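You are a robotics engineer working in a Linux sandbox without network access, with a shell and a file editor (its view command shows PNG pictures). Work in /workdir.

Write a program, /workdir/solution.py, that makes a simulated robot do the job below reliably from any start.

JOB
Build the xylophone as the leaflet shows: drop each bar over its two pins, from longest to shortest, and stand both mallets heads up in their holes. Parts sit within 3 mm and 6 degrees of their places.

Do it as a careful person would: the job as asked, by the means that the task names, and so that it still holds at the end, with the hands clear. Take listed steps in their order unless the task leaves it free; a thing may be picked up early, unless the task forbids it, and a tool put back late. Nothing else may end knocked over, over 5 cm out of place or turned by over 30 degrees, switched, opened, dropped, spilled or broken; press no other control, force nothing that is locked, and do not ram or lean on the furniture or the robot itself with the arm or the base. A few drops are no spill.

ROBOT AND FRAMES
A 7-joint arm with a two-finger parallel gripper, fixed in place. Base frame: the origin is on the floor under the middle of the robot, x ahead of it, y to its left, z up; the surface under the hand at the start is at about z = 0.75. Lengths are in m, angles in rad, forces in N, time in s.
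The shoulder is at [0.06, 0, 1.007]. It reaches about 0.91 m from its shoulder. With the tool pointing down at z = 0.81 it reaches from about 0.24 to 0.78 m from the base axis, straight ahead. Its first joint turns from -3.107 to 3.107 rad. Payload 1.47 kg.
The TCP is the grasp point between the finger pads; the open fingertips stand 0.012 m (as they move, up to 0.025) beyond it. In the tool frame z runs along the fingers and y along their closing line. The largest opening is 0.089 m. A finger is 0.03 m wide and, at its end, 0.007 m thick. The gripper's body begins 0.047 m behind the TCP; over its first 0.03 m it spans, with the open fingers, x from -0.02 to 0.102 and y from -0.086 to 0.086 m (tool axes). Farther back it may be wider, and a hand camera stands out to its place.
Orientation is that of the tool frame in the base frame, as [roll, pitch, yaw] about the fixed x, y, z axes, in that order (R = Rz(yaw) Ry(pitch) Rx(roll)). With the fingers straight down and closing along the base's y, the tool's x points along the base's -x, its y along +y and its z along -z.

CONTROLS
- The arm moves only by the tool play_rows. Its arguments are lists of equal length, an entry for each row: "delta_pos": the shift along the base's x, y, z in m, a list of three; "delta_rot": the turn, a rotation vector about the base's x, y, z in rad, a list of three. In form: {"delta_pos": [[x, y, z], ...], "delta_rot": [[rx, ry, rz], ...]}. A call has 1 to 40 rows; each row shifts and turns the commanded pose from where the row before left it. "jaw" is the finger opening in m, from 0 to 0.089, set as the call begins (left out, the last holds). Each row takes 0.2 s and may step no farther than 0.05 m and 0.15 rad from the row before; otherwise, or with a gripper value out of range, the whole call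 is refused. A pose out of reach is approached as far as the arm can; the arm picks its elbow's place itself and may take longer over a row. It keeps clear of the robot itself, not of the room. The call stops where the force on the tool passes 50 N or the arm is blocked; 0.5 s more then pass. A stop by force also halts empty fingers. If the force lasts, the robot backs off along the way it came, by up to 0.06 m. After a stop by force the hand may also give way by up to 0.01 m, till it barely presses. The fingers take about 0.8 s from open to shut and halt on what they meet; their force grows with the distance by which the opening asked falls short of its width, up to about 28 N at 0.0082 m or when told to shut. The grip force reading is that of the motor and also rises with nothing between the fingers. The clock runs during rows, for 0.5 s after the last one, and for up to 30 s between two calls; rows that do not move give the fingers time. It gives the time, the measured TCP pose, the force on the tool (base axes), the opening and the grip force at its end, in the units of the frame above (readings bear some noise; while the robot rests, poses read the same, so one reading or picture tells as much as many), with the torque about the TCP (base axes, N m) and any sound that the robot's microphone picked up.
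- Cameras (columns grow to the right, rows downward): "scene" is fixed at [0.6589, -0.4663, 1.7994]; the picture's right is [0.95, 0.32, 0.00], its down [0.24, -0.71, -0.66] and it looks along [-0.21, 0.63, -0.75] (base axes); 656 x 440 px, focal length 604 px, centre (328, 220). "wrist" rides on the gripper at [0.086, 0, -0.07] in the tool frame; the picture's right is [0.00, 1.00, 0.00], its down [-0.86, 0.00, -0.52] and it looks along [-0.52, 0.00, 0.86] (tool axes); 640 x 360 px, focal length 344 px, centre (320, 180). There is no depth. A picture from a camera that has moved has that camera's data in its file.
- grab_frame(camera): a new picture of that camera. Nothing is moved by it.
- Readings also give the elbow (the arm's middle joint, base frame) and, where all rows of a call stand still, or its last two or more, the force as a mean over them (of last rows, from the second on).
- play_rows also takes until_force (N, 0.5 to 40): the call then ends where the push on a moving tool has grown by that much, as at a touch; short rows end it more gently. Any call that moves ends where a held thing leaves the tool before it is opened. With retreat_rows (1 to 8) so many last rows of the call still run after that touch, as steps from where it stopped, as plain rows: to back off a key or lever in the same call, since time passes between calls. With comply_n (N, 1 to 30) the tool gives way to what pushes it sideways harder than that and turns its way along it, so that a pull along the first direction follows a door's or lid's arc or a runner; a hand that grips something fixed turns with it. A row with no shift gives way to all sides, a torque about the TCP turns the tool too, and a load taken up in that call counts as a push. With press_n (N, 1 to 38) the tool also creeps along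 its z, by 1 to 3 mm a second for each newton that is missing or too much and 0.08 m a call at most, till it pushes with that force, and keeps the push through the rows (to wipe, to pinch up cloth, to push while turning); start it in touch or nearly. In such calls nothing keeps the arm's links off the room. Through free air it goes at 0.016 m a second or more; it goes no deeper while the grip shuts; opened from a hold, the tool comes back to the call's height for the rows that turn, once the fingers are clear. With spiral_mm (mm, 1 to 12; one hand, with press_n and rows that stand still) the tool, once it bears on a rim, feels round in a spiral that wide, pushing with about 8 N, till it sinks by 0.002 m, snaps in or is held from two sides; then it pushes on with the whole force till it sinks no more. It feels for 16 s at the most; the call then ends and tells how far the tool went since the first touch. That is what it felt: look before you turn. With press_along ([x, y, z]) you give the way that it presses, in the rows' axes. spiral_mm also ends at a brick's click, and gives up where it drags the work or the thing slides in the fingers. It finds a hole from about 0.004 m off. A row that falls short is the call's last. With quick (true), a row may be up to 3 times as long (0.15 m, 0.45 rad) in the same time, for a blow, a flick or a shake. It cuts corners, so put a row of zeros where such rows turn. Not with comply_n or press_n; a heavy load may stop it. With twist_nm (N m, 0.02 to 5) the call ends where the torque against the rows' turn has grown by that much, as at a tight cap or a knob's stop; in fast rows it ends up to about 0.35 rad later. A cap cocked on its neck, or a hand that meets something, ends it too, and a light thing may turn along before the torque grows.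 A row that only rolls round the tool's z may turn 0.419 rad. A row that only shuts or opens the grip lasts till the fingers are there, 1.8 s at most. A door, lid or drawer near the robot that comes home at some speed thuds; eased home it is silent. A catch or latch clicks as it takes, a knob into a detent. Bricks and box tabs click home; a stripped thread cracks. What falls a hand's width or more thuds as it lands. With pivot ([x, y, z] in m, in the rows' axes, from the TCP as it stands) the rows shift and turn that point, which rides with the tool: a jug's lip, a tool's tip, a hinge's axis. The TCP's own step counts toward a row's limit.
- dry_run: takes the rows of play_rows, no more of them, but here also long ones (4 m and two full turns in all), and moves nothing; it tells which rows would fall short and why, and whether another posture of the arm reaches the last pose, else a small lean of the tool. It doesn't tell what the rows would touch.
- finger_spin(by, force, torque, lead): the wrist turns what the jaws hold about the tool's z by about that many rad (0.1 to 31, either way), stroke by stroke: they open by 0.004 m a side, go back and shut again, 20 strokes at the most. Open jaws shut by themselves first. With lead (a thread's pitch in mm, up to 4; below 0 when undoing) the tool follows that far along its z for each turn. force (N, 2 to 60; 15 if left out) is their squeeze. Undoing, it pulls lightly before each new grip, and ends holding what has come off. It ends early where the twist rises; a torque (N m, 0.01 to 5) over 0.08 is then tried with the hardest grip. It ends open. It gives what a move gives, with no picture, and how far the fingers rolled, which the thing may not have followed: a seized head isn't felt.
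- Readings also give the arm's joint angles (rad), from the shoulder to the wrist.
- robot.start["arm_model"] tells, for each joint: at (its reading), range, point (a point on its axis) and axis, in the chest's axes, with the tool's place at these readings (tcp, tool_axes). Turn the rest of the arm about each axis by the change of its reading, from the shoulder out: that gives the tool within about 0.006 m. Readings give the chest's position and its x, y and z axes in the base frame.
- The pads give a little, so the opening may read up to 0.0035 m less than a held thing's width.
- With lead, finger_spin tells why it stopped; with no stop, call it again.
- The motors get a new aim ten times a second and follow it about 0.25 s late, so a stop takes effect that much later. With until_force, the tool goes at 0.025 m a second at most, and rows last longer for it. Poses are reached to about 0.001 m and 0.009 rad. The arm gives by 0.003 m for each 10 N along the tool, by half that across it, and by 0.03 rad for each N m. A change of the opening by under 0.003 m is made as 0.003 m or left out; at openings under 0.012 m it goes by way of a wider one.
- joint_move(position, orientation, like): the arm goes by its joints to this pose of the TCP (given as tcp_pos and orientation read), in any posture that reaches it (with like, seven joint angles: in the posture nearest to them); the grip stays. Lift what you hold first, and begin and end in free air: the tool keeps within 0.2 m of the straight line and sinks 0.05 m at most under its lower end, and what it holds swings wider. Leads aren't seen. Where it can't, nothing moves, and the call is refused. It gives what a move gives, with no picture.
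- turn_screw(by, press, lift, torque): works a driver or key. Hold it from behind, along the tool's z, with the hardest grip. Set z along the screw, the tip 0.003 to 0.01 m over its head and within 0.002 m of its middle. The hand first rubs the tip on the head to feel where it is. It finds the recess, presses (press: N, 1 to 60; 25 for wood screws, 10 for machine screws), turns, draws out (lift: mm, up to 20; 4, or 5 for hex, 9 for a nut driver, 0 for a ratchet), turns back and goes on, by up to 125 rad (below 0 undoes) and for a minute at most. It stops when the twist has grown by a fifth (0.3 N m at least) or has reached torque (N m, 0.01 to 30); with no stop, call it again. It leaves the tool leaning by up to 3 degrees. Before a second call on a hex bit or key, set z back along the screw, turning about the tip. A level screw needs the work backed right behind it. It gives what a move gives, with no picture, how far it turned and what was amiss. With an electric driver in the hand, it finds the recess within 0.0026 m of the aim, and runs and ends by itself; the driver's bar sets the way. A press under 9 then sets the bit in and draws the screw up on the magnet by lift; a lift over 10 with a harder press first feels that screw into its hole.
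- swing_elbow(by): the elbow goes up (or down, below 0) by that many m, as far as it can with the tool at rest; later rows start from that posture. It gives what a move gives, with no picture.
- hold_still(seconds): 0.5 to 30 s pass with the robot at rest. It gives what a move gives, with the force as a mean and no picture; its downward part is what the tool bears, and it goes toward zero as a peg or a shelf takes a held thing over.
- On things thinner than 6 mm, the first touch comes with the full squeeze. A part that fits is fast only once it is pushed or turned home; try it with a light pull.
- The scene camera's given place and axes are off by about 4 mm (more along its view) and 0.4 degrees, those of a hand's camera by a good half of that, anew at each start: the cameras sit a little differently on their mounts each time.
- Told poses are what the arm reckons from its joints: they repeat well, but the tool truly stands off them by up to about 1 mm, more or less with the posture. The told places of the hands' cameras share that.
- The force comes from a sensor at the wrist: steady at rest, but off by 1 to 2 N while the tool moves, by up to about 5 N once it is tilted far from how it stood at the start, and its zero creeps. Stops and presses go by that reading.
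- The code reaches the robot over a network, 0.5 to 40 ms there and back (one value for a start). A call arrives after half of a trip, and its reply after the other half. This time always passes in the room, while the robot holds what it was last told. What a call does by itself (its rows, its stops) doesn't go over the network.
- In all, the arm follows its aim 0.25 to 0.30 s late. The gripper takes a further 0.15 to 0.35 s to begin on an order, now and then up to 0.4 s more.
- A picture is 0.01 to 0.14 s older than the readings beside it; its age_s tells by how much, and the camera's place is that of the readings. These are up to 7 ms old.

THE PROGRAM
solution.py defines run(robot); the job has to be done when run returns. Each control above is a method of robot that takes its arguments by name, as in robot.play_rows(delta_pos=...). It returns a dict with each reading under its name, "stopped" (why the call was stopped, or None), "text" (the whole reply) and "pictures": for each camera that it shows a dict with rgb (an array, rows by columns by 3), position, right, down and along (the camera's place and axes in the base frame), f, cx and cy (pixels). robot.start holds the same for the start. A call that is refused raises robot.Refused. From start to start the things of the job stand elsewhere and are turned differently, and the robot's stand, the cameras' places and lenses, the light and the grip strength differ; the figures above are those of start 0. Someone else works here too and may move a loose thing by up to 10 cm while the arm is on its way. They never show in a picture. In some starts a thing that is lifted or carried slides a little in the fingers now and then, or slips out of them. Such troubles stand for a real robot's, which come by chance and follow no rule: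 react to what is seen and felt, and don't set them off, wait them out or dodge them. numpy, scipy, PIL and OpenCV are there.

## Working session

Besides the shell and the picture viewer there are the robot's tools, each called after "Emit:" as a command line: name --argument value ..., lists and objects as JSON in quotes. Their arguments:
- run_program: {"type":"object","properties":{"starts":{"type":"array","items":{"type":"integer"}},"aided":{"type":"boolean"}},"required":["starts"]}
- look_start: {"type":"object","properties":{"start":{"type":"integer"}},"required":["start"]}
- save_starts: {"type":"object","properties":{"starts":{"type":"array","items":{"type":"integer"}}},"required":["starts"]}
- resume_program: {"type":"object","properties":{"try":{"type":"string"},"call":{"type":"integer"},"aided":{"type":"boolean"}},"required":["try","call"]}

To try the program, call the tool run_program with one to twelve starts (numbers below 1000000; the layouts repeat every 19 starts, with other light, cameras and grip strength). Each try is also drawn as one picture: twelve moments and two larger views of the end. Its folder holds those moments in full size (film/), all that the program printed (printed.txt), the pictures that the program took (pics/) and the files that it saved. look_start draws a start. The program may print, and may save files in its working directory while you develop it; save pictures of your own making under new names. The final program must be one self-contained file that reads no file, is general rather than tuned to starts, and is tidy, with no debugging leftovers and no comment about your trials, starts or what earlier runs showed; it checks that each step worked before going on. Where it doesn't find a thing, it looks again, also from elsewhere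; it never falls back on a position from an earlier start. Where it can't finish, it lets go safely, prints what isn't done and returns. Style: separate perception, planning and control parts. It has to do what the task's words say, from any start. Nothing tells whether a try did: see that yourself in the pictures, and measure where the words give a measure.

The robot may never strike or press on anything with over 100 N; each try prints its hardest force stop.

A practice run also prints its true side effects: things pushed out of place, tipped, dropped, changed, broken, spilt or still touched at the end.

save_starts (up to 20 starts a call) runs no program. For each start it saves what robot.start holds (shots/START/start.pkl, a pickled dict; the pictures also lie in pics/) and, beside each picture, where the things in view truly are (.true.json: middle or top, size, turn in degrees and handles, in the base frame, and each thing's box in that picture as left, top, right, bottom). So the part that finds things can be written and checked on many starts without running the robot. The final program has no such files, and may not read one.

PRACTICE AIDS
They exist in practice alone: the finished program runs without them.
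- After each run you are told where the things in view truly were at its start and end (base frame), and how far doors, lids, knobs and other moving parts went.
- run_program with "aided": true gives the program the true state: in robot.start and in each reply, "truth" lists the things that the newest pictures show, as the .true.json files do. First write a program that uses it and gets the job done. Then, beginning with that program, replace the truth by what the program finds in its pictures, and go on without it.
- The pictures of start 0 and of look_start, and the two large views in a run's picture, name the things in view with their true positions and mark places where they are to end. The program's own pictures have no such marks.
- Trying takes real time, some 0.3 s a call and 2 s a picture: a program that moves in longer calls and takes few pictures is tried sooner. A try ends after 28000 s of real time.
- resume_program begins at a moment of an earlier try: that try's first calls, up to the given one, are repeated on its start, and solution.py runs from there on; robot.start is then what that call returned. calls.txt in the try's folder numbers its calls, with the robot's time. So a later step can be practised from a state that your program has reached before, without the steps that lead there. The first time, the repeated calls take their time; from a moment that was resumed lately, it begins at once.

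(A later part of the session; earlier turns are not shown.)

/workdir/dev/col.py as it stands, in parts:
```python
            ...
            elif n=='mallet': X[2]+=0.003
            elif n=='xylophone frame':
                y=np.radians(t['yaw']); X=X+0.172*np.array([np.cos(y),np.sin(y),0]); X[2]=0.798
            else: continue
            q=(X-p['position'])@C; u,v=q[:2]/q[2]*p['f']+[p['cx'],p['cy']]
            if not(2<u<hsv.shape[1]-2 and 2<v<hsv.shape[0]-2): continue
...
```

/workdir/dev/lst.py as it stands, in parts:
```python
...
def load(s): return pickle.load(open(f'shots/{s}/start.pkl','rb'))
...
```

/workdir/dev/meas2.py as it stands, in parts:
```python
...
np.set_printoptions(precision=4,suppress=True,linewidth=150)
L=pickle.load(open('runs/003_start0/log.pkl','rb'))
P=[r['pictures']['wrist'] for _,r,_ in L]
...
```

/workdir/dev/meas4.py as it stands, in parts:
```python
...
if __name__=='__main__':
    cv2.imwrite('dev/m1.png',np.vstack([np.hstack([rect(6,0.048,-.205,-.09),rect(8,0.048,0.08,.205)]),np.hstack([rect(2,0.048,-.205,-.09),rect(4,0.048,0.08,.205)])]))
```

```bash
cd /workdir && mkdir -p src
cat > src/a_geo.py <<'E'
"""Builds the xylophone: eight bars over their pins, longest first, then both mallets.

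The parts of this file: geometry, models of the things, perception, planning,
control and the job itself. Lengths are in m, angles in rad, forces in N.
"""
import itertools
from collections import namedtuple

import cv2
import numpy as np
from scipy.spatial.transform import Rotation

# =============================================================================
# Geometry
# =============================================================================

X, Y, Z = np.eye(3)


def unit(v):
    return v / (np.linalg.norm(v, axis=-1, keepdims=True) + 1e-12)


def turn(vector):
    """The matrix of a rotation vector."""
    return Rotation.from_rotvec(vector).as_matrix()


def turn_vector(matrix):
    return Rotation.from_matrix(matrix).as_rotvec()


def wrap(angle):
    return (angle + np.pi) % (2 * np.pi) - np.pi


def heading(v):
    return np.arctan2(v[1], v[0])


def axes_along(x, up=Z):
    """Axes whose x is the given direction and whose z is as near to `up` as can be."""
    x = unit(x)
    y = unit(np.cross(up, x))
    return np.column_stack([x, y, np.cross(x, y)])


def tool_axes(yaw, pitch=0.0, roll=0.0):
    """Fingers down, camera toward `yaw`; a positive pitch swings the fingers that way."""
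    return turn(yaw * Z) @ turn(np.pi * X) @ turn(pitch * Y) @ turn(roll * X)


def tool_angles(axes):
    """The yaw, pitch and roll that tool_axes takes."""
    yaw, pitch, roll = Rotation.from_matrix(turn(np.pi * X) @ axes).as_euler("ZYX")
    return np.array([-yaw, pitch, roll])


class Pose:
    """Axes R and origin t of one frame in another."""

    def __init__(self, R=np.eye(3), t=(0.0, 0.0, 0.0)):
        self.R, self.t = np.asarray(R, float), np.asarray(t, float)

    def __matmul__(self, other):
        return Pose(self.R @ other.R, self.place(other.t))

    def inverse(self):
        return Pose(self.R.T, -self.t @ self.R)

    def place(self, points):
        return np.asarray(points) @ self.R.T + self.t

    def local(self, points):
        return (np.asarray(points) - self.t) @ self.R

    def shifted(self, shift):
        return Pose(self.R, self.t + shift)

    def nudged(self, step):
        """Shifted by step[:3] and turned by step[3:], both in its own axes."""
        return self @ Pose(turn(step[3:]), step[:3])

    def offset(self, other):
        """The step that nudges this pose onto the other."""
        return np.r_[self.local(other.t), turn_vector(self.R.T @ other.R)]

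    @property
    def tilt(self):
        return np.arccos(min(1.0, abs(self.R[2, 2])))


class Box:
    """A solid between two corners that are given in the axes of a pose."""

    def __init__(self, low, high, pose=Pose()):
        self.pose = pose @ Pose(t=np.add(low, high) / 2)
        self.half = np.abs(np.subtract(high, low)) / 2

    def at(self, pose):
        return Box(-self.half, self.half, pose @ self.pose)

    def grown(self, margin):
        return Box(-self.half - margin, self.half + margin, self.pose)

    def distance(self, points):
        """How far the points lie outside; below zero inside."""
        beyond = np.abs(self.pose.local(points)) - self.half
        return np.linalg.norm(np.maximum(beyond, 0), axis=-1) + np.minimum(beyond.max(-1), 0)

    def hides(self, eye, points):
        start = self.pose.local(eye)
        way = self.pose.local(points) - start + 1e-12
        first, second = (-self.half - start) / way, (self.half - start) / way
        enter, leave = np.minimum(first, second).max(-1), np.maximum(first, second).min(-1)
        return (enter < leave) & (enter < 0.99) & (leave > 0)

    def points(self, spacing):
        """A grid of points over its faces."""
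        grid = itertools.product(*(np.linspace(-1, 1, 2 + int(2 * h / spacing)) for h in self.half))
        return self.pose.place([self.half * p for p in grid if np.abs(p).max() == 1])


# =============================================================================
# Models of the things
# =============================================================================

TABLE_Z = 0.75

# Outline samples: where they lie, which way the edge runs, the way from the darker to the
# brighter side (zero where that is open), and the part of the thing that they belong to.
Edges = namedtuple("Edges", "point along brighter part")


def line_edges(part, start, end, brighter=(0, 0, 0), spacing=0.005):
    start, end = np.asarray(start, float), np.asarray(end, float)
    count = max(2, int(np.linalg.norm(end - start) / spacing))
    share = (np.arange(count)[:, None] + 0.5) / count
    return Edges(start + share * (end - start), np.tile(unit(end - start), (count, 1)),
                 np.tile(brighter, (count, 1)), np.full(count, part))


def ring_edges(part, centre, radius, dark_inside=False, axes=np.eye(3), span=np.pi, count=20):
    angle = (np.arange(count)[:, None] + 0.5) / count * 2 * span - span
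    out = np.cos(angle) * axes[:, 0] + np.sin(angle) * axes[:, 1]
    return Edges(centre + radius * out, np.cross(axes[:, 2], out), out * dark_inside,
                 np.full(count, part))


def join(pieces):
    return Edges(*(np.concatenate(column) for column in zip(*pieces)))


class Bar:
    """Origin in the middle of the top face, x along the bar, z up."""

    WIDTH, THICKNESS, HOLE_RADIUS = 0.028, 0.012, 0.0031

    def __init__(self, colour, hue, length):
        self.name, self.hue, self.length = colour + " bar", hue, length
        self.node = 0.276 * length
        self.holes = np.array([-self.node * X, self.node * X])
        self.solids = [Box((-length / 2, -self.WIDTH / 2, -self.THICKNESS),
                           (length / 2, self.WIDTH / 2, 0))]
        self.screens = []

    def edges(self, eye):
        pieces = [ring_edges("hole", hole, self.HOLE_RADIUS) for hole in self.holes]
        half = np.array([self.length, self.WIDTH, 0]) / 2
        for part, out, along in (("side", Y, X), ("side", -Y, X), ("end", X, Y), ("end", -X, Y)):
            middle, run = half * out, (half - 0.002) * along
            slant = unit(eye - middle) @ out
            depths = [0.0] if slant < 0 else [1.0] if slant < 0.2 else [0.0, 1.0]
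            for depth in depths:
                edge = middle - depth * self.THICKNESS * Z
                pieces.append(line_edges(part, edge - run, edge + run, spacing=0.004))
        return join(pieces)


class Mallet:
    """Origin at the tip of the shaft, x from the head to the tip."""

    name = "mallet"
    LENGTH, SHAFT_RADIUS, HEAD_RADIUS, TIP_RADIUS = 0.170, 0.005, 0.012, 0.003
    SHAFT = LENGTH - 2 * HEAD_RADIUS
    HEAD = -(LENGTH - HEAD_RADIUS) * X
    solids = [Box((-SHAFT, -SHAFT_RADIUS, -SHAFT_RADIUS), (0, SHAFT_RADIUS, SHAFT_RADIUS)),
              Box(HEAD - HEAD_RADIUS, HEAD + HEAD_RADIUS)]
    screens = []

    def edges(self, eye):
        across = unit(np.cross(X, eye))
        pieces = [line_edges("shaft", side - 0.005 * X, side - (self.SHAFT - 0.004) * X, spacing=0.003)
                  for side in (self.SHAFT_RADIUS * across, -self.SHAFT_RADIUS * across)]
        rim = np.cross(across, X) * np.sign(-eye[0])
        pieces.append(ring_edges("tip", 0 * X, self.TIP_RADIUS, span=0.8, count=8,
                                 axes=np.column_stack([rim, np.cross(X, rim), X])))
        sight = unit(eye - self.HEAD)
        pieces.append(ring_edges("head", self.HEAD, self.HEAD_RADIUS, span=2.4, count=24,
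                                 axes=axes_along(np.cross(sight, np.cross(sight, X)), sight)))
        return join(pieces)


BARS = [Bar(colour, hue, 0.170 - 0.007 * k) for k, (colour, hue) in enumerate(
    [("red", 3), ("orange", 24), ("yellow", 46), ("green", 109),
     ("teal", 175), ("blue", 224), ("purple", 279), ("pink", 338)])]
MALLET = Mallet()


class Frame:
    """Origin on the table under its middle, x toward the mallets' block, z up."""

    name = "frame"
    FIRST_PIN, PIN_PITCH, PIN_RADIUS, PIN_TOP = -0.1595, 0.040, 0.002, 0.065
    FELT_BOTTOM, FELT_TOP, FELT_HALF_WIDTH = 0.042, 0.045, 0.005
    BLOCK = (0.1457, 0.1972, 0.0517, 0.048)      # from x, to x, half width, top
    PLATE = (-0.197, -0.185, 0.068, 0.052)
    SOCKET_X, SOCKET_Y, SOCKET_RADIUS, SOCKET_DEPTH = 0.1745, 0.026, 0.0057, 0.036

    def __init__(self):
        self.sockets = [np.array([self.SOCKET_X, y, self.BLOCK[3]])
                        for y in (-self.SOCKET_Y, self.SOCKET_Y)]
        self.pins = [self.seat(bar).place(hole) * (1, 1, 0) for bar in BARS for hole in bar.holes]
        self.screens = [Box((x0, -half, 0), (x1, half, top)) for x0, x1, half, top in (self.BLOCK, self.PLATE)]
        self.solids = self.screens + [Box(pin - self.PIN_RADIUS, pin + self.PIN_RADIUS + 0.063 * Z)
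                                      for pin in self.pins]
        for side in (-1, 1):
            start, end = self.rail(side, self.PLATE[1]), self.rail(side, self.BLOCK[0])
            self.solids.append(Box((0, -0.0065, 0), (np.linalg.norm(end - start), 0.0065, self.FELT_TOP),
                                   Pose(axes_along(end - start), start)))

    def seat(self, bar):
        """The pose of a bar that lies over its pins."""
        x = self.FIRST_PIN + self.PIN_PITCH * BARS.index(bar)
        return Pose(turn(np.pi / 2 * Z), (x, 0, self.FELT_TOP + bar.THICKNESS))

    def stand(self, socket):
        """The pose of a mallet that stands in a socket."""
        return Pose(turn(np.pi / 2 * Y), self.sockets[socket] - self.SOCKET_DEPTH * Z)

    def rail(self, side, x):
        """The point on the table under the middle line of a rail."""
        narrowing = (BARS[1].node - BARS[0].node) / self.PIN_PITCH
        return np.array([x, side * (BARS[0].node + narrowing * (x - self.FIRST_PIN)), 0])

    def edges(self, eye):
        pieces = [ring_edges("socket", socket, self.SOCKET_RADIUS, True) for socket in self.sockets]
        for part, (x0, x1, half, top) in (("block", self.BLOCK), ("plate", self.PLATE)):
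            corners = np.array([(x0, -half, top), (x1, -half, top), (x1, half, top), (x0, half, top)])
            for start, end in zip(corners, np.roll(corners, 1, axis=0)):
                trim = 0.003 * unit(end - start)
                pieces.append(line_edges(part, start + trim, end - trim, spacing=0.004))
        for side, out in itertools.product((-1, 1), repeat=2):
            start, end = (self.rail(side, x) + out * self.FELT_HALF_WIDTH * Y for x in (-0.178, 0.138))
            faces_eye = np.cross(end - start, eye - start)[2] * out > 0
            height = (self.FELT_BOTTOM if faces_eye else self.FELT_TOP) * Z
            pieces.append(line_edges("felt", start + height, end + height, out * Y, spacing=0.006))
        for pin in self.pins:
            across = self.PIN_RADIUS * unit(np.cross(Z, eye - pin))
            pieces += [line_edges("pin", foot + 0.047 * Z, foot + 0.061 * Z, spacing=0.0034)
                       for foot in (pin - across, pin + across)]
        return join(pieces)


FRAME = Frame()


class Hand:
    """The gripper's shape in the tool frame."""

    OPEN, FINGER_THICKNESS = 0.089, 0.007
    CAMERA = Pose(np.column_stack([Y, unit(np.array([-0.86, 0, -0.52])), unit(np.array([-0.52, 0, 0.86]))]),
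                  (0.086, 0, -0.07))
    BODY = [Box((-0.02, -0.06, -0.08), (0.03, 0.06, -0.047)),
            Box((-0.06, -0.06, -0.26), (0.05, 0.06, -0.09)),
            Box((0.06, -0.02, -0.11), (0.102, 0.02, -0.055))]

    @staticmethod
    def tip(jaw):
        """How far the fingertips stand beyond the TCP."""
        return np.interp(jaw, (0.028, 0.04, 0.06, 0.089), (0.025, 0.024, 0.021, 0.012))

    @classmethod
    def fingers(cls, jaw):
        tip = cls.tip(jaw)
        steps = ((cls.FINGER_THICKNESS, tip, tip - 0.018), (0.012, tip - 0.018, tip - 0.038),
                 (0.026, tip - 0.038, -0.047))
        return [Box((-0.015, side * jaw / 2, z0), (0.015, side * (jaw / 2 + thickness), z1))
                for side in (-1, 1) for thickness, z0, z1 in steps]


def solids_at(model, pose):
    return [box.at(pose) for box in model.solids]


E
cat > src/b_see.py <<'E'
# =============================================================================
# Perception
# =============================================================================

class View:
    """A picture, its camera's pose, and the solids that are known to be in the way."""

    def __init__(self, picture, screens=(), mount_error=Pose()):
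        self.image = np.asarray(picture["rgb"], np.float32)
        axes = np.column_stack([picture["right"], picture["down"], picture["along"]])
        self.told = Pose(Rotation.from_matrix(axes).as_matrix(), picture["position"])
        self.camera = self.told @ mount_error
        self.focal = picture["f"]
        self.centre = np.array([picture["cx"], picture["cy"]]) - 0.5
        self.screens = list(screens)

    def project(self, points):
        seen = self.camera.local(points)
        return self.centre + self.focal * seen[..., :2] / np.maximum(seen[..., 2:], 1e-3)

    def ray(self, pixel):
        return unit(self.camera.R @ np.r_[(pixel - self.centre) / self.focal, 1.0])

    def at_height(self, point, z):
        """The point at height z that looks the same as this one."""
        way = point - self.camera.t
        return self.camera.t + way * (z - self.camera.t[2]) / way[..., 2:]

    def shows(self, points, screens=(), border=3):
        pixels = self.project(points)
        shown = ((pixels > border) & (pixels < np.array(self.image.shape[1::-1]) - 1 - border)).all(-1)
        for box in itertools.chain(self.screens, screens):
            shown[shown] = ~box.hides(self.camera.t, points[shown])
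        return shown

    def colours(self, pixels):
        grid = pixels.reshape(len(pixels), -1, 2).astype(np.float32)
        colours = cv2.remap(self.image, grid, None, cv2.INTER_LINEAR, borderMode=cv2.BORDER_REPLICATE)
        return colours.reshape(*pixels.shape[:-1], 3)


class TopView:
    """A picture redrawn from above, as if all in it lay at one height."""

    def __init__(self, view, z, cell, centre, radius):
        self.z, self.cell = z, cell
        self.corner = np.asarray(centre[:2]) - radius
        rows, columns = np.indices((int(2 * radius / cell),) * 2)
        points = self.point(np.stack([columns, rows], -1))
        self.image = view.colours(view.project(points))
        self.valid = view.shows(points, border=0)

    def point(self, cells):
        places = self.corner + self.cell * np.asarray(cells)
        return np.concatenate([places, np.full_like(places[..., :1], self.z)], -1)

    def peaks(self, score, apart, count):
        """The (column, row) of the highest peaks that lie at least so far apart."""
        score, found = score.copy(), []
        while len(found) < count and score.max() > 0:
            found.append(cv2.minMaxLoc(score)[3])
            cv2.circle(score, found[-1], int(apart / self.cell), 0, -1)
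        return found

    def match(self, terms, size, turns, apart, count, full_circle=True):
        """The best (score, pose) of a pattern, which is given as (map, region, weight) terms.

        A region tells from x and y in the pattern's axes what belongs to it; the score is
        the weighted sum of the maps' means over their regions.
        """
        span = self.cell * np.arange(-int(size / self.cell), int(size / self.cell) + 1)
        east, north = np.meshgrid(span, span)
        maps = {id(values): values for values, _, _ in terms}
        best, best_yaw = np.zeros((2,) + self.valid.shape, np.float32)
        for yaw in np.arange(turns) * (2 * np.pi if full_circle else np.pi) / turns:
            x, y = east * np.cos(yaw) + north * np.sin(yaw), north * np.cos(yaw) - east * np.sin(yaw)
            kernels = dict.fromkeys(maps, 0)
            for values, region, weight in terms:
                inside = region(x, y)
                kernels[id(values)] += weight * inside / max(1, inside.sum())
            score = sum(cv2.filter2D(maps[key], -1, np.float32(kernels[key])) for key in maps)
            best_yaw[score > best] = yaw
            best = np.maximum(best, score)
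        return [(best[row, column], Pose(turn(best_yaw[row, column] * Z), self.point((column, row))))
                for column, row in self.peaks(best, apart, count)]

    def masked(self, values, unseen=0.0):
        return np.where(self.valid, values, unseen).astype(np.float32)


def hue_and_saturation(colours):
    hsv = cv2.cvtColor(np.float32(colours).reshape(-1, 1, 3) / 255, cv2.COLOR_RGB2HSV)
    hsv = hsv.reshape(np.shape(colours))
    return hsv[..., 0], hsv[..., 1]


def hue_gap(hue, other):
    return np.abs((hue - other + 180) % 360 - 180)


def ramp(values, low, high):
    return np.clip((values - low) / (high - low), 0, 1)


def warmth(colours):
    return (colours[..., 0] - colours[..., 2]) / (colours.sum(-1) + 30)


def triangulate(views, points):
    """Where the sight lines through the points meet, and by how much they miss it."""
    across = [np.eye(3) - np.outer(way, way)
              for way in (unit(point - view.camera.t) for view, point in zip(views, points))]
    meeting = np.linalg.solve(sum(across), sum(a @ view.camera.t for a, view in zip(across, views)))
    return meeting, max(np.linalg.norm(a @ (meeting - view.camera.t)) for a, view in zip(across, views))


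# ---- fitting a model's outline to the edges in pictures ----

EdgeMatch = namedtuple("EdgeMatch", "point normal miss found part")
EDGE_CONTRAST = 5.0        # grey levels a pixel
EDGE_NOISE = 1.5           # pixels; it allows for errors that neighbouring samples share


def match_edges(view, model, pose, reach):
    """For each visible outline sample, how many pixels off the nearest clear edge lies."""
    edges = model.edges(pose.local(view.camera.t))
    shown = view.shows(pose.place(edges.point), [box.at(pose) for box in model.screens])
    local, along, brighter, part = (column[shown] for column in edges)
    if not shown.any():
        return EdgeMatch(local, np.zeros((0, 2)), np.zeros(0), np.zeros(0, bool), part)
    pixels = view.project(pose.place(local))
    run = unit(view.project(pose.place(local + 1e-4 * along)) - pixels)
    normal = run[:, ::-1] * (1, -1)
    sign = np.sign(((view.project(pose.place(local + 1e-4 * brighter)) - pixels) * normal).sum(1))

    steps = np.arange(-reach - 1, reach + 1.1, 0.5)
    line = pixels[:, None] + steps[:, None] * normal[:, None]
    profile = np.mean([view.colours(line + k * run[:, None]) for k in (-1, 0, 1)], axis=0)
    slope = profile[:, 2:] - profile[:, :-2]
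    strength = np.linalg.norm(slope, axis=2) / np.sqrt(3)
    strength[slope[..., 0] * sign[:, None] < 0] = 0
    before, here, after = strength[:, :-2], strength[:, 1:-1], strength[:, 2:]
    peak = (here > before) & (here >= after) & (here > EDGE_CONTRAST)
    merit = peak * np.sqrt(here) * np.exp(-(steps[2:-2] / reach) ** 2)
    best = np.arange(len(pixels)), merit.argmax(1)
    fine = 0.25 * (after[best] - before[best]) / np.maximum(2 * here[best] - before[best] - after[best], 1e-6)
    return EdgeMatch(local, normal, steps[2:-2][best[1]] + np.clip(fine, -0.25, 0.25), peak[best], part)


def edge_equations(view, model, pose, reach):
    """Weighted linear equations for a step of the pose (6 unknowns) and of the camera (6 more)."""
    match = match_edges(view, model, pose, reach)
    seen = view.camera.local(pose.place(match.point))
    pull = view.focal / seen[:, 2:] * np.c_[match.normal, -(match.normal * seen[:, :2]).sum(1) / seen[:, 2]]
    pull_local = pull @ view.camera.R.T @ pose.R
    rows = np.c_[pull_local, np.cross(match.point, pull_local), -pull, -np.cross(seen, pull), match.miss]
    weight = match.found / np.sqrt(1 + (match.miss / (0.3 * reach)) ** 2) / EDGE_NOISE
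    return rows * weight[:, None]


def fit_pose(model, pose, views, spread, reaches=(6, 4, 3, 2, 2), anchor=None):
    """The pose whose outline fits the views; it is drawn to the anchor within `spread`."""
    anchor, prior = anchor or pose, np.diag(1 / np.asarray(spread))
    for reach in reaches:
        rows = np.vstack([edge_equations(view, model, pose, reach) for view in views])
        step = np.linalg.lstsq(np.vstack([rows[:, :6], prior]),
                               np.r_[rows[:, 12], prior @ pose.offset(anchor)], rcond=None)[0]
        pose = pose.nudged(step)
    return pose


def support(model, pose, views, tolerance=1.0):
    """For each part in view, and for "all", the share of its outline that lies on an edge."""
    matches = [match_edges(view, model, pose, 2) for view in views]
    good = np.concatenate([match.found & (np.abs(match.miss) < tolerance) for match in matches])
    part = np.concatenate([match.part for match in matches])
    shares = {name: good[part == name].mean() for name in set(part) if (part == name).sum() >= 6}
    return {**shares, "all": good.sum() / max(len(good), 30)}


# ---- the frame ----

ON_TABLE = (0.02, 0.02, 0.0006, 0.002, 0.002, 0.1)


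def level(pose):
    """The same place and heading, flat on the table."""
    return Pose(turn(heading(pose.R[:, 0]) * Z), (pose.t[0], pose.t[1], TABLE_Z))


def frame_guesses(view, centre, radius, seated):
    """Poses at which warm wood and grey felt lie as in the frame, the best first."""
    top = TopView(view, TABLE_Z + FRAME.BLOCK[3], 0.003, centre, radius)
    wood = top.masked(ramp(warmth(top.image), 0.04, 0.16) * (hue_gap(hue_and_saturation(top.image)[0], 38) < 24), 0.4)
    pins = [FRAME.seat(bar).t[0] for bar in seated]

    def off_rail(x, y):
        return np.abs(y) - np.interp(x, (-0.2, 0.2), [FRAME.rail(1, end)[1] for end in (-0.2, 0.2)])

    def bare(x):
        return (x > FRAME.PLATE[1]) & (x < FRAME.BLOCK[0]) & (x > max(pins, default=-1) + 0.016)

    def on(x, y, part, margin=0.0):
        return (x > part[0] - margin) & (x < part[1] + margin) & (np.abs(y) < part[2] + margin)

    def socket(x, y):
        return np.hypot(x - FRAME.SOCKET_X, np.abs(y) - FRAME.SOCKET_Y) < FRAME.SOCKET_RADIUS

    def around(x, y):
        body = on(x, y, FRAME.BLOCK, 0.004) | on(x, y, FRAME.PLATE, 0.004) | (np.abs(x) < 0.19) & (off_rail(x, y) < 0.01)
        return (np.abs(x) < 0.22) & (np.abs(y) < 0.09) & ~body

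    bright = top.masked(ramp(top.image[..., 0], 0, 200), 0.4)
    terms = [(wood, lambda x, y: on(x, y, FRAME.BLOCK), 1.0),
             (wood, lambda x, y: on(x, y, FRAME.PLATE), 0.6),
             (wood, lambda x, y: bare(x) & (off_rail(x, y) < -0.008), 1.0),
             (wood, lambda x, y: bare(x) & (np.abs(off_rail(x, y)) < 0.004), -1.2),
             (wood, around, -1.4),
             (bright, lambda x, y: on(x, y, FRAME.BLOCK), 0.7),
             (bright, socket, -0.7)]
    return [level(pose) for _, pose in top.match(terms, 0.24, 120, 0.03, 5)]


def fit_frame(guess, views, reaches=(8, 6, 4, 3, 2, 2)):
    return fit_pose(FRAME, guess, views, ON_TABLE, reaches, anchor=level(guess))


def calibrate_mount(frame, views):
    """The frame's pose and the wrist camera's error on its mount, from views of the frame."""
    mount_error = Pose()
    prior = np.diag(1 / np.r_[ON_TABLE, [0.002] * 3, [0.004] * 3])
    for reach in (8, 6, 4, 3, 2, 2, 2):
        rows = np.vstack([edge_equations(view, FRAME, frame, reach) for view in views])
        wanted = np.r_[frame.offset(level(frame)), mount_error.offset(Pose())]
        step = np.linalg.lstsq(np.vstack([rows[:, :12], prior]), np.r_[rows[:, 12], prior @ wanted], rcond=None)[0]
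        frame, mount_error = frame.nudged(step[:6]), mount_error.nudged(step[6:])
        for view in views:
            view.camera = view.told @ mount_error
    return frame, mount_error


E
cat > dev/lib.py <<'E'
import glob, pickle, json, sys, os, time
src=''.join(open(f).read() for f in sorted(glob.glob('/workdir/src/[a-e]_*.py')))
exec(compile(src,'sol','exec'),globals())
np.set_printoptions(precision=4,suppress=True,linewidth=170,legacy='1.25')
def toolpose(r): return Pose(Rotation.from_euler('xyz',r['orientation']).as_matrix(),r['tcp_pos'])
def logviews(path,mount=Pose()):
    out=[]
    for tag,r,st in pickle.load(open(path,'rb')):
        if 'wrist' in r['pictures']:
            out.append(View(r['pictures']['wrist'],[b.grown(0.002).at(toolpose(st)) for b in Hand.fingers(st['grip_width'])],mount)); out[-1].tool=toolpose(st)
    return out
def draw(view,items,sc=2):
    im=cv2.resize(view.image[:,:,::-1].astype(np.uint8),None,fx=sc,fy=sc,interpolation=cv2.INTER_CUBIC)
    for model,pose in items:
        m=match_edges(view,model,pose,2)
        for p,ok in zip(view.project(pose.place(m.point)),m.found&(abs(m.miss)<1)):
            cv2.circle(im,tuple(np.round((p+.5)*sc-.5).astype(int).tolist()),1,(0,255,0) if ok else (0,0,255),-1)
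    return im
def rd(d): return {k:round(float(v),2) for k,v in sorted(d.items())}
def desc(p): return f'{p.t} yaw {np.degrees(heading(p.R[:,0])):.2f} tilt {np.degrees(p.tilt):.2f}'
def truth(s,cam='scene'): return json.load(open(f'/workdir/shots/{s}/pics/000_{cam}.true.json'))['things']
def start(s): return pickle.load(open(f'/workdir/shots/{s}/start.pkl','rb'))
E
cat > dev/t1.py <<'E'
exec(open('dev/lib.py').read())
V=logviews('runs/003_start0/log.pkl')[:13]
fr=Pose(turn(np.radians(-72)*Z),(0.311,0.376,.75))
fr,me=calibrate_mount(fr,V); print(desc(fr),Pose().offset(me)); print(rd(support(FRAME,fr,V)))
pickle.dump((me.R,me.t),open('dev/me0.pkl','wb'))
# per-view poses
F=[fit_frame(fr,[v],(3,2,2)) for v in V]
for f,v in zip(F,V): print(fr.offset(f)*1000,rd(support(FRAME,f,[v])))
# refine dims
import copy
names=['FIRST_PIN','PIN_PITCH','PIN_RADIUS','FELT_BOTTOM','FELT_TOP','FELT_HALF_WIDTH','SOCKET_X','SOCKET_Y','SOCKET_RADIUS']+[('BLOCK',i) for i in range(4)]+[('PLATE',i) for i in range(4)]
def get(n): return getattr(Frame,n) if isinstance(n,str) else getattr(Frame,n[0])[n[1]]
def put(n,v):
    if isinstance(n,str): setattr(Frame,n,v)
    else: l=list(getattr(Frame,n[0])); l[n[1]]=v; setattr(Frame,n[0],tuple(l))
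for it,reach in enumerate((5,4,3,2,2,2)):
    FRAME=Frame(); A=[];b=[]
    F=[fit_pose(FRAME,f,[v],(0.001,0.001,0.0003,.001,.001,.003),(3,2),anchor=fr) for f,v in zip(F,V)]
    for f,v in zip(F,V):
        eye=f.local(v.camera.t); e0=FRAME.edges(eye); sh=v.shows(f.place(e0.point),[x.at(f) for x in FRAME.screens]); m=match_edges(v,FRAME,f,reach); J=[]
        for n in names:
            o=get(n); put(n,o+1e-6); e=Frame().edges(eye); put(n,o)
            J.append(((v.project(f.place(e.point[sh]))-v.project(f.place(m.point)))*m.normal).sum(1)/1e-6 if len(e.point)==len(e0.point) else np.zeros(sh.sum()))
        w=m.found/np.sqrt(1+(m.miss/(.3*reach))**2); A.append(np.array(J).T*w[:,None]); b.append(m.miss*w)
    A=np.vstack(A+[np.eye(len(names))*1000]); b=np.r_[np.concatenate(b),np.zeros(len(names))]
    dx=np.linalg.lstsq(A,b,rcond=None)[0]
    for n,d in zip(names,dx): put(n,get(n)+d)
print({str(n):round(get(n),5) for n in names}); FRAME=Frame()
cv2.imwrite('dev/m1.png',np.vstack([draw(V[i],[(FRAME,F[i])]) for i in (2,4)]))
E
python3 dev/t1.py
```

```text
[0.3111 0.3759 0.7499] yaw -72.20 tilt 0.03 [-0.0008  0.0013 -0.0007  0.0022  0.002   0.0016]
{'all': 0.82, 'block': 0.97, 'felt': 0.81, 'pin': 0.74, 'plate': 0.71, 'socket': 1.0}
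[ 0.0562 -0.1119  0.3903 -0.3342 -0.1642 -0.1544] {'all': 0.89, 'block': 1.0, 'felt': 0.99, 'pin': 0.77, 'plate': 0.7, 'socket': 1.0}
[ 0.2217  0.0852  0.1581 -0.3947 -0.2592 -0.6133] {'all': 0.93, 'block': 1.0, 'felt': 0.93, 'pin': 0.87, 'plate': 0.92, 'socket': 1.0}
[ 0.0599  0.0247  0.1626 -0.3056  0.0666  0.1257] {'all': 0.77, 'felt': 0.8, 'pin': 0.75, 'plate': 0.74}
[-0.1347  0.0379  0.1457 -0.0958 -0.0482  0.5884] {'all': 0.82, 'block': 1.0, 'felt': 0.83, 'pin': 0.76}
[-0.1829 -0.0939  0.1266 -0.4297 -1.1344 -1.0357] {'all': 0.88, 'block': 0.97, 'felt': 0.81, 'pin': 0.8, 'socket': 1.0}
[-0.2989 -0.1118  0.3577 -0.125  -0.9537 -0.1653] {'all': 0.92, 'block': 1.0, 'felt': 0.98, 'pin': 0.71, 'socket': 1.0}
[ 0.4391 -0.1077  0.1719 -0.1013 -0.1181 -0.3061] {'all': 0.76, 'felt': 0.78, 'pin': 0.62, 'plate': 0.97}
[-0.2283 -0.04   -0.0208 -0.235  -0.189  -0.8276] {'all': 0.71, 'block': 0.92, 'felt': 0.7, 'pin': 0.68}
[-0.6251  0.0302  0.0999 -0.2432 -0.502  -0.6815] {'all': 0.91, 'block': 1.0, 'felt': 0.71, 'pin': 0.97, 'socket': 1.0}
[ 0.2079  0.1318 -0.0754 -0.157  -1.6311  0.2315] {'all': 0.81, 'block': 0.99, 'felt': 0.78, 'pin': 0.68, 'plate': 0.86, 'socket': 1.0}
[ 0.1148  0.0399  0.1303 -0.3423 -0.6063 -0.077 ] {'all': 0.72, 'felt': 0.69, 'pin': 0.77, 'plate': 0.72}
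[-0.0188 -0.1703 -0.198  -0.611  -0.0445 -0.1052] {'all': 0.75, 'block': 1.0, 'felt': 0.69, 'pin': 0.8}
[-0.028   0.0273  0.0378 -0.3379 -0.9861  0.678 ] {'all': 0.89, 'block': 0.99, 'felt': 0.82, 'pin': 0.8, 'socket': 1.0}
{'FIRST_PIN': -0.15952, 'PIN_PITCH': 0.04002, 'PIN_RADIUS': 0.00184, 'FELT_BOTTOM': 0.04232, 'FELT_TOP': 0.04482, 'FELT_HALF_WIDTH': 0.00471, 'SOCKET_X': 0.17459, 'SOCKET_Y': 0.02601, 'SOCKET_RADIUS': 0.00563, "('BLOCK', 0)": 0.14547, "('BLOCK', 1)": 0.19753, "('BLOCK', 2)": 0.05194, "('BLOCK', 3)": 0.04794, "('PLATE', 0)": -0.19551, "('PLATE', 1)": -0.18548, "('PLATE', 2)": 0.06721, "('PLATE', 3)": 0.0544}
```

View /workdir/dev/m1.png

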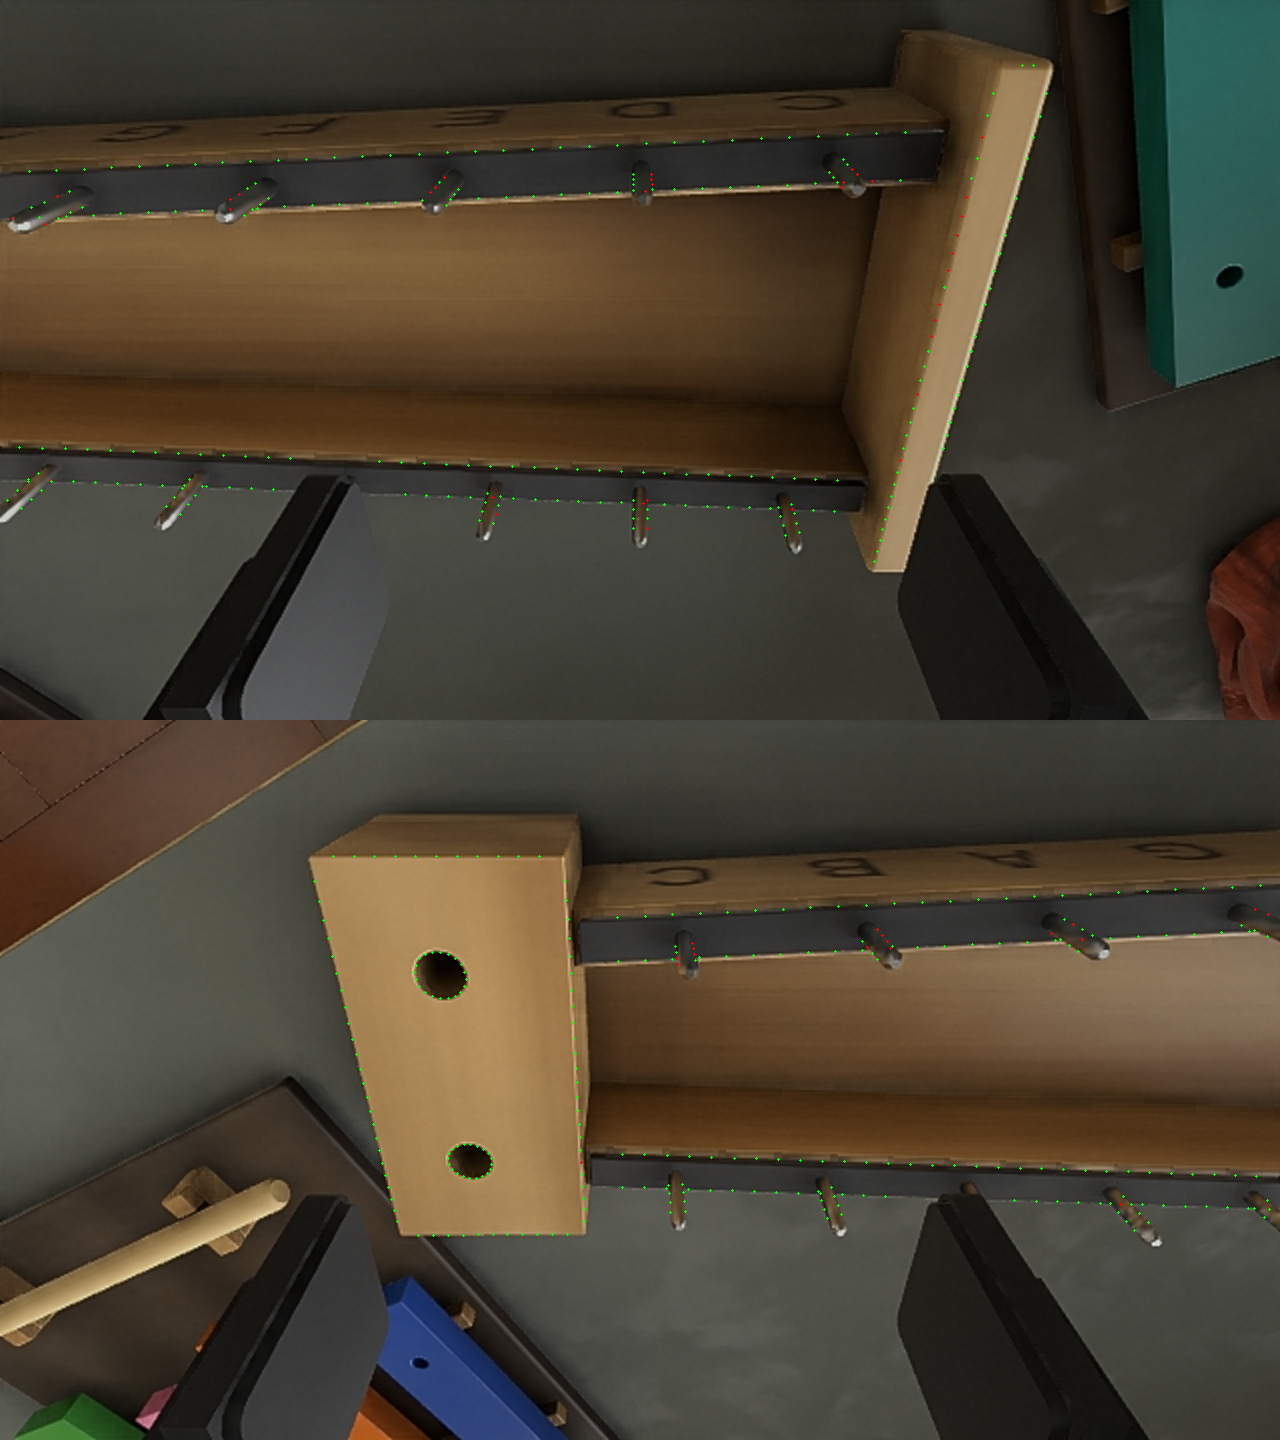

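```bash
cd /workdir && python3 - <<'E'
s=open('src/a_geo.py').read()
s=s.replace("-0.1595, 0.040, 0.002, 0.065","-0.1595, 0.040, 0.0019, 0.065").replace("0.042, 0.045, 0.005","0.0424, 0.045, 0.0048")
s=s.replace("(0.1457, 0.1972, 0.0517, 0.048) ","(0.1455, 0.1975, 0.052, 0.048)  ").replace("(-0.197, -0.185, 0.068, 0.052)","(-0.1955, -0.1855, 0.0673, 0.0545)").replace("0.1745, 0.026, 0.0057","0.1745, 0.026, 0.00565")
open('src/a_geo.py','w').write(s)
E
cat >> src/b_see.py <<'E'
# ---- bars ----

LYING_Z = TABLE_Z + 0.024       # about the height of things that lie on their boards
LOOSE = (0.01, 0.01, 0.01, 0.5, 0.3, 0.3)


def bar_guesses(view, bar, centre, radius):
    """Poses of strips with this bar's colour and size, the best first; for far views."""
    top = TopView(view, LYING_Z, 0.004, centre, radius)
    hue, saturation = hue_and_saturation(top.image)
    pale = 0.55 if hue_gap(bar.hue, 35) < 15 else 0.25      # wood has these hues, but is paler
    like = top.masked(ramp(hue_gap(hue, bar.hue), 20, 8) * ramp(saturation, 0.1, pale + 0.15)
                      * ramp(top.image.max(-1), 40, 110))

    def within(x, y, margin):
        return (np.abs(x) < bar.length / 2 + margin) & (np.abs(y) < bar.WIDTH / 2 + margin)

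    terms = [(like, lambda x, y: within(x, y, -0.002), 1.0),
             (like, lambda x, y: within(x, y, 0.024) & ~within(x, y, 0.01), -1.5)]
    return [pose for score, pose in top.match(terms, 0.115, 24, 0.07, 3, full_circle=False) if score > 0.12]


def find_holes(view, centre, radius):
    """Small spots that differ from a plain surround: their places and that surround's colours."""
    top = TopView(view, LYING_Z, 0.001, centre, radius)
    smooth = cv2.GaussianBlur(top.image, None, 1.2)
    ring = np.array([np.roll(smooth, (round(7 * np.sin(a)), round(7 * np.cos(a))), (0, 1))
                     for a in np.arange(8) * np.pi / 4])
    surround = ring.mean(0)
    contrast = np.linalg.norm(smooth - surround, axis=-1)
    unevenness = np.linalg.norm(ring - surround, axis=-1).max(0)
    score = top.masked((contrast - unevenness - 8) / (np.linalg.norm(surround, axis=-1) + 40) - 0.05)
    holes = []
    for column, row in top.peaks(score * (hue_and_saturation(surround)[1] > 0.06), 0.008, 40):
        rows, columns = np.mgrid[row - 5:row + 6, column - 5:column + 6].clip(0, len(score) - 1)
        weight = np.linalg.norm(smooth[rows, columns] - surround[row, column], axis=-1)
        weight = ramp(weight / weight.max(), 0.35, 0.6)
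        middle = np.average(columns, weights=weight), np.average(rows, weights=weight)
        holes.append((top.point(middle), surround[row, column]))
    return holes


def hole_pairs(view, holes, bar):
    """The pairs of holes that may be this bar's, the likeliest first."""
    mine = [point for point, colour in holes if hue_gap(hue_and_saturation(colour)[0], bar.hue) < 22]
    pairs = []
    for first, second in itertools.combinations(mine, 2):
        stretch = np.linalg.norm(second - first) / (2 * bar.node)
        if not 0.75 < stretch < 1.45:
            continue
        line = first + np.r_[-0.22, np.linspace(0.15, 0.85, 9), 1.22][:, None] * (second - first)
        line = line[view.shows(line)]
        hue = hue_and_saturation(view.colours(view.project(line)))[0] if len(line) > 5 else np.full(1, np.nan)
        gaps = np.sort(hue_gap(hue, bar.hue))
        if gaps[-3:][0] < 22:
            pairs.append((gaps.mean() / 10 + abs(stretch - 1) / 0.15, np.array([first, second])))
    return [pair for _, pair in sorted(pairs, key=lambda scored: scored[0])[:3]]


def pose_from_holes(pair):
    return Pose(axes_along(pair[1] - pair[0]), pair.mean(0))


def fit_bar(bar, guess, views):
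    """The bar's pose and how well it fits; of the guess, only the line of the holes counts."""
    rolled = [guess.nudged(np.r_[0, 0, 0, roll, 0, 0]) for roll in np.radians(np.arange(-54, 55, 6))]
    rolled.sort(key=lambda pose: -support(bar, pose, views, 1.6)["all"])
    fits = [fit_pose(bar, pose, views, LOOSE, (3, 3, 2, 2)) for pose in [guess] + rolled[:2]]
    return max(((pose, support(bar, pose, views)["all"]) for pose in fits), key=lambda fit: fit[1])


def bar_from_two_views(bar, views, holes):
    """The bar's pose, or None unless both views show it at the same place and in its true size."""
    best, best_support = None, 0.55
    for first, second in itertools.product(*(hole_pairs(v, h, bar) for v, h in zip(views, holes))):
        if (first[1] - first[0]) @ (second[1] - second[0]) < 0:
            second = second[::-1]
        points, misses = zip(*(triangulate(views, seen) for seen in zip(first, second)))
        if max(misses) < 0.0015 and abs(np.linalg.norm(points[1] - points[0]) - 2 * bar.node) < 0.003:
            pose, share = fit_bar(bar, pose_from_holes(np.array(points)), views)
            if share > best_support:
                best, best_support = pose, share
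    return best


# ---- mallets ----

ROUND = (0.01, 0.01, 0.01, 1e-4, 0.3, 0.3)


def mallet_guesses(view, centre, radius, cell):
    """Poses of pale sticks with a dark ball at one end, the best first."""
    top = TopView(view, LYING_Z, cell, centre, radius)
    light = np.log(top.image[..., :2].mean(-1) + 20)
    light = top.masked(light, np.median(light))
    hue, saturation = hue_and_saturation(top.image)
    wood = top.masked((hue_gap(hue, 42) < 22) * ramp(saturation, 0.08, 0.2) * ramp(saturation, 0.75, 0.6)
                      * ramp(top.image[..., 0], 70, 120))
    black = top.masked(ramp(top.image.max(-1), 150, 60) * ramp(warmth(top.image), 0.09, 0.03))
    middle = MALLET.LENGTH / 2

    def beside(x, y, side, near, far):
        return (x < middle - 0.004) & (x > middle - MALLET.SHAFT) & (side * y >= near) & (side * y < far)

    def head(x, y):
        return np.hypot(x - middle - MALLET.HEAD[0], y) < 0.009

    terms = [(wood, lambda x, y: (np.abs(x - middle - 0.012) < 0.006) & (np.abs(y) < 0.004), -0.2),
             (black, head, 0.7), (light, head, -0.3), (wood, head, -0.5)]
    for values, weight in ((light, 0.8), (wood, 1.0)):
        terms.append((values, lambda x, y: beside(x, y, 1, -0.0035, 0.0035), weight))
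        terms += [(values, lambda x, y, side=side: beside(x, y, side, 0.008, 0.016), -weight / 2) for side in (-1, 1)]
    return [pose.nudged(np.r_[middle, 0, 0, 0, 0, 0])
            for score, pose in top.match(terms, 0.105, 120, 0.025, 5) if score > 0.9]


def mallet_fits(pose, views):
    shares = support(MALLET, pose, views, 1.3)
    return shares.get("shaft", 0) > 0.6 and shares.get("head", 0) > 0.3 and shares.get("tip", 0) > 0.3


def mallets_in(view, centre, radius):
    """The mallets that a near view shows; their heights are rough."""
    fits = [fit_pose(MALLET, guess, [view], (0.01, 0.01, 0.003, 1e-4, 0.04, 0.3), (7, 5, 4, 3, 2, 2))
            for guess in mallet_guesses(view, centre, radius, 0.002)]
    return [pose for pose in fits if mallet_fits(pose, [view])]


def mallet_from_two_views(views, sightings):
    """A mallet's pose, or None unless both views show it at the same place."""
    for pair in itertools.product(*sightings):
        (tip, head), misses = zip(*(triangulate(views, [pose.place(point) for pose in pair])
                                    for point in (0 * X, MALLET.HEAD)))
        if max(misses) < 0.003 and abs(np.linalg.norm(tip - head) + MALLET.HEAD[0]) < 0.008:
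            pose = fit_pose(MALLET, Pose(axes_along(tip - head), tip), views, ROUND, (4, 3, 2, 2))
            if mallet_fits(pose, views):
                return pose
    return None


E
cat > dev/t2.py <<'E'
exec(open('dev/lib.py').read())
bad=0;T=np.zeros(3)
for s in (map(int,sys.argv[1:]) if sys.argv[1:] else range(38)):
    v=View(start(s)['pictures']['scene']); th=truth(s); out=[]
    f=[t for t in th if t['name']=='xylophone frame'][0]
    t0=time.time(); G=frame_guesses(v,np.array([0.15,0.0]),0.85,[])
    F=[fit_frame(g,[v],(5,4,3,2,2)) for g in G]; S=[support(FRAME,x,[v])['all'] for x in F]; k=int(np.argmax(S)); T[0]+=time.time()-t0
    out.append(f"frame k{k} {np.round(S,2)} err {1000*np.linalg.norm(F[k].t[:2]-f['centre'][:2]):.0f} {np.degrees(wrap(heading(F[k].R[:,0])-np.radians(f['yaw']))):.0f} | bars")
    t0=time.time()
    for b in BARS:
        t=[t for t in th if t['name']==b.name][0]; G=bar_guesses(v,b,F[k].t,0.62)
        e=[np.linalg.norm(g.t[:2]-t['centre'][:2])<0.025 for g in G]; out.append(str(e.index(True)) if any(e) else '-')
    T[1]+=time.time()-t0; t0=time.time()
    G=mallet_guesses(v,F[k].t,0.62,0.003); out.append(f'| mallets {len(G)}'); T[2]+=time.time()-t0
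    for t in th:
        if t['name']=='mallet':
            e=[np.linalg.norm(g.place(-.085*X)[:2]-t['centre'][:2])<0.02 for g in G]; out.append(str(e.index(True)) if any(e) else '-')
    print(s,*out)
print(T)
E
python3 dev/t2.py
```

```text
0 frame k0 [0.89 0.67 0.16 0.49 0.11] err 4 -0 | bars 0 0 0 0 0 0 0 0 | mallets 0 - -
1 frame k0 [0.94 0.29 0.14 0.7  0.24] err 8 1 | bars 0 0 0 0 0 0 - 0 | mallets 0 - -
2 frame k0 [0.46 0.41 0.15 0.14 0.13] err 55 -1 | bars 0 0 - 0 0 0 0 0 | mallets 0 - -
3 frame k0 [0.96 0.26 0.52 0.59 0.28] err 7 -0 | bars 0 0 0 0 0 0 0 0 | mallets 0 - -
4 frame k0 [0.88 0.14 0.18 0.11 0.58] err 10 0 | bars 0 0 0 - 0 0 0 0 | mallets 0 - -
5 frame k0 [0.96 0.15 0.6  0.1  0.1 ] err 3 -0 | bars 0 0 0 0 0 0 0 0 | mallets 1 0 -
6 frame k0 [0.95 0.6  0.48 0.49 0.46] err 14 -0 | bars 0 0 0 0 0 0 0 0 | mallets 0 - -
7 frame k0 [0.99 0.44 0.41 0.47 0.36] err 2 -0 | bars 0 0 0 0 0 0 0 0 | mallets 0 - -
8 frame k1 [0.62 0.87 0.42 0.24 0.08] err 4 -1 | bars 0 1 0 0 0 0 0 2 | mallets 0 - -
9 frame k0 [0.98 0.26 0.33 0.46 0.25] err 6 -0 | bars 0 0 0 0 0 0 0 0 | mallets 0 - -
10 frame k0 [0.89 0.6  0.53 0.25 0.2 ] err 9 0 | bars 0 0 0 0 0 0 0 0 | mallets 0 - -
11 frame k1 [0.58 0.93 0.33 0.3  0.29] err 6 -1 | bars 0 0 0 0 0 0 0 0 | mallets 0 - -
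12 frame k0 [0.79 0.63 0.11 0.11 0.08] err 14 -0 | bars 0 0 0 0 - 0 - 0 | mallets 1 - 0
13 frame k0 [0.93 0.71 0.35 0.5  0.33] err 14 0 | bars 0 0 0 - 0 - 0 0 | mallets 0 - -
14 frame k4 [0.39 0.19 0.32 0.13 0.48] err 225 -173 | bars 0 - 0 0 0 0 0 - | mallets 0 - -
15 frame k0 [0.92 0.56 0.24 0.56 0.4 ] err 7 -0 | bars 0 0 0 0 0 0 0 0 | mallets 0 - -
16 frame k0 [0.95 0.19 0.1  0.14 0.09] err 1 1 | bars 0 0 0 0 0 0 0 0 | mallets 0 - -
17 frame k0 [0.98 0.43 0.58 0.36 0.22] err 3 -0 | bars 0 0 0 0 0 0 0 0 | mallets 0 - -
18 frame k0 [0.96 0.68 0.32 0.34 0.18] err 7 -1 | bars 0 0 0 0 0 0 0 0 | mallets 1 0 -
19 frame k0 [0.82 0.68 0.67 0.25 0.16] err 16 0 | bars 0 0 0 0 0 0 0 0 | mallets 1 0 -
20 frame k0 [0.91 0.49 0.35 0.38 0.09] err 5 1 | bars 0 0 0 0 0 0 0 0 | mallets 0 - -
21 frame k0 [0.92 0.11 0.15 0.1  0.19] err 5 -0 | bars 0 0 0 0 0 0 0 0 | mallets 0 - -
22 frame k0 [0.99 0.33 0.16 0.26 0.22] err 5 -0 | bars 0 0 0 0 0 0 0 0 | mallets 0 - -
23 frame k1 [0.18 0.94 0.15 0.12 0.22] err 6 0 | bars 0 0 0 0 0 0 0 0 | mallets 0 - -
24 frame k0 [0.97 0.16 0.18 0.29 0.2 ] err 10 -0 | bars 0 0 0 0 0 0 0 0 | mallets 0 - -
25 frame k0 [0.6  0.35 0.29 0.31 0.07] err 20 -0 | bars 0 - 0 0 0 0 0 0 | mallets 0 - -
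26 frame k0 [0.8  0.46 0.37 0.32 0.55] err 11 -0 | bars 0 0 0 0 0 0 0 0 | mallets 0 - -
27 frame k0 [0.91 0.64 0.3  0.11 0.32] err 10 0 | bars 0 0 0 0 0 0 0 0 | mallets 0 - -
28 frame k2 [0.18 0.19 0.87 0.15 0.21] err 5 -1 | bars 0 0 0 0 0 0 0 0 | mallets 1 - 0
29 frame k0 [0.87 0.51 0.22 0.45 0.18] err 6 0 | bars 0 0 0 0 0 0 0 0 | mallets 1 0 -
30 frame k0 [0.97 0.52 0.2  0.17 0.14] err 9 -0 | bars 0 0 0 0 0 0 0 0 | mallets 2 0 1
31 frame k1 [0.47 0.91 0.13 0.23 0.18] err 6 0 | bars 0 0 0 0 0 0 0 0 | mallets 0 - -
32 frame k0 [0.97 0.22 0.25 0.1  0.17] err 1 0 | bars 0 0 0 0 0 0 0 0 | mallets 0 - -
33 frame k0 [0.9  0.5  0.49 0.58 0.53] err 4 0 | bars 0 - 0 0 0 0 0 0 | mallets 1 0 -
34 frame k1 [0.62 0.93 0.22 0.19 0.2 ] err 12 -0 | bars 0 0 0 0 0 0 0 0 | mallets 0 - -
35 frame k0 [0.89 0.33 0.42 0.26 0.19] err 8 0 | bars 0 - 0 0 0 0 0 0 | mallets 0 - -
36 frame k0 [0.99 0.5  0.33 0.64 0.3 ] err 5 0 | bars 0 0 0 0 0 0 0 0 | mallets 0 - -
37 frame k0 [0.94 0.18 0.18 0.18 0.53] err 7 -0 | bars 0 0 0 0 0 0 0 0 | mallets 1 0 -
[111.5886  54.7391 131.7629]
```

```bash
cd /workdir && cat > dev/t3.py <<'E'
exec(open('dev/lib.py').read())
rows=[]
for s in (2,14,25,33):
    v=View(start(s)['pictures']['scene']); f=[t for t in truth(s) if t['name']=='xylophone frame'][0]
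    top=TopView(v,0.798,0.003,np.array(f['centre']),0.48)
    wood = top.masked(ramp(warmth(top.image), 0.04, 0.16) * (hue_gap(hue_and_saturation(top.image)[0], 38) < 24), 0.4)
    w=top.masked(ramp(warmth(top.image),-0.05,0.3))
    rows.append(np.vstack([top.image[:,:,::-1],np.dstack([wood*255]*3),np.dstack([w*255]*3)]))
cv2.imwrite('dev/m1.png',np.hstack(rows).astype(np.uint8))
E
python3 dev/t3.py
```

```text
(no output)
```

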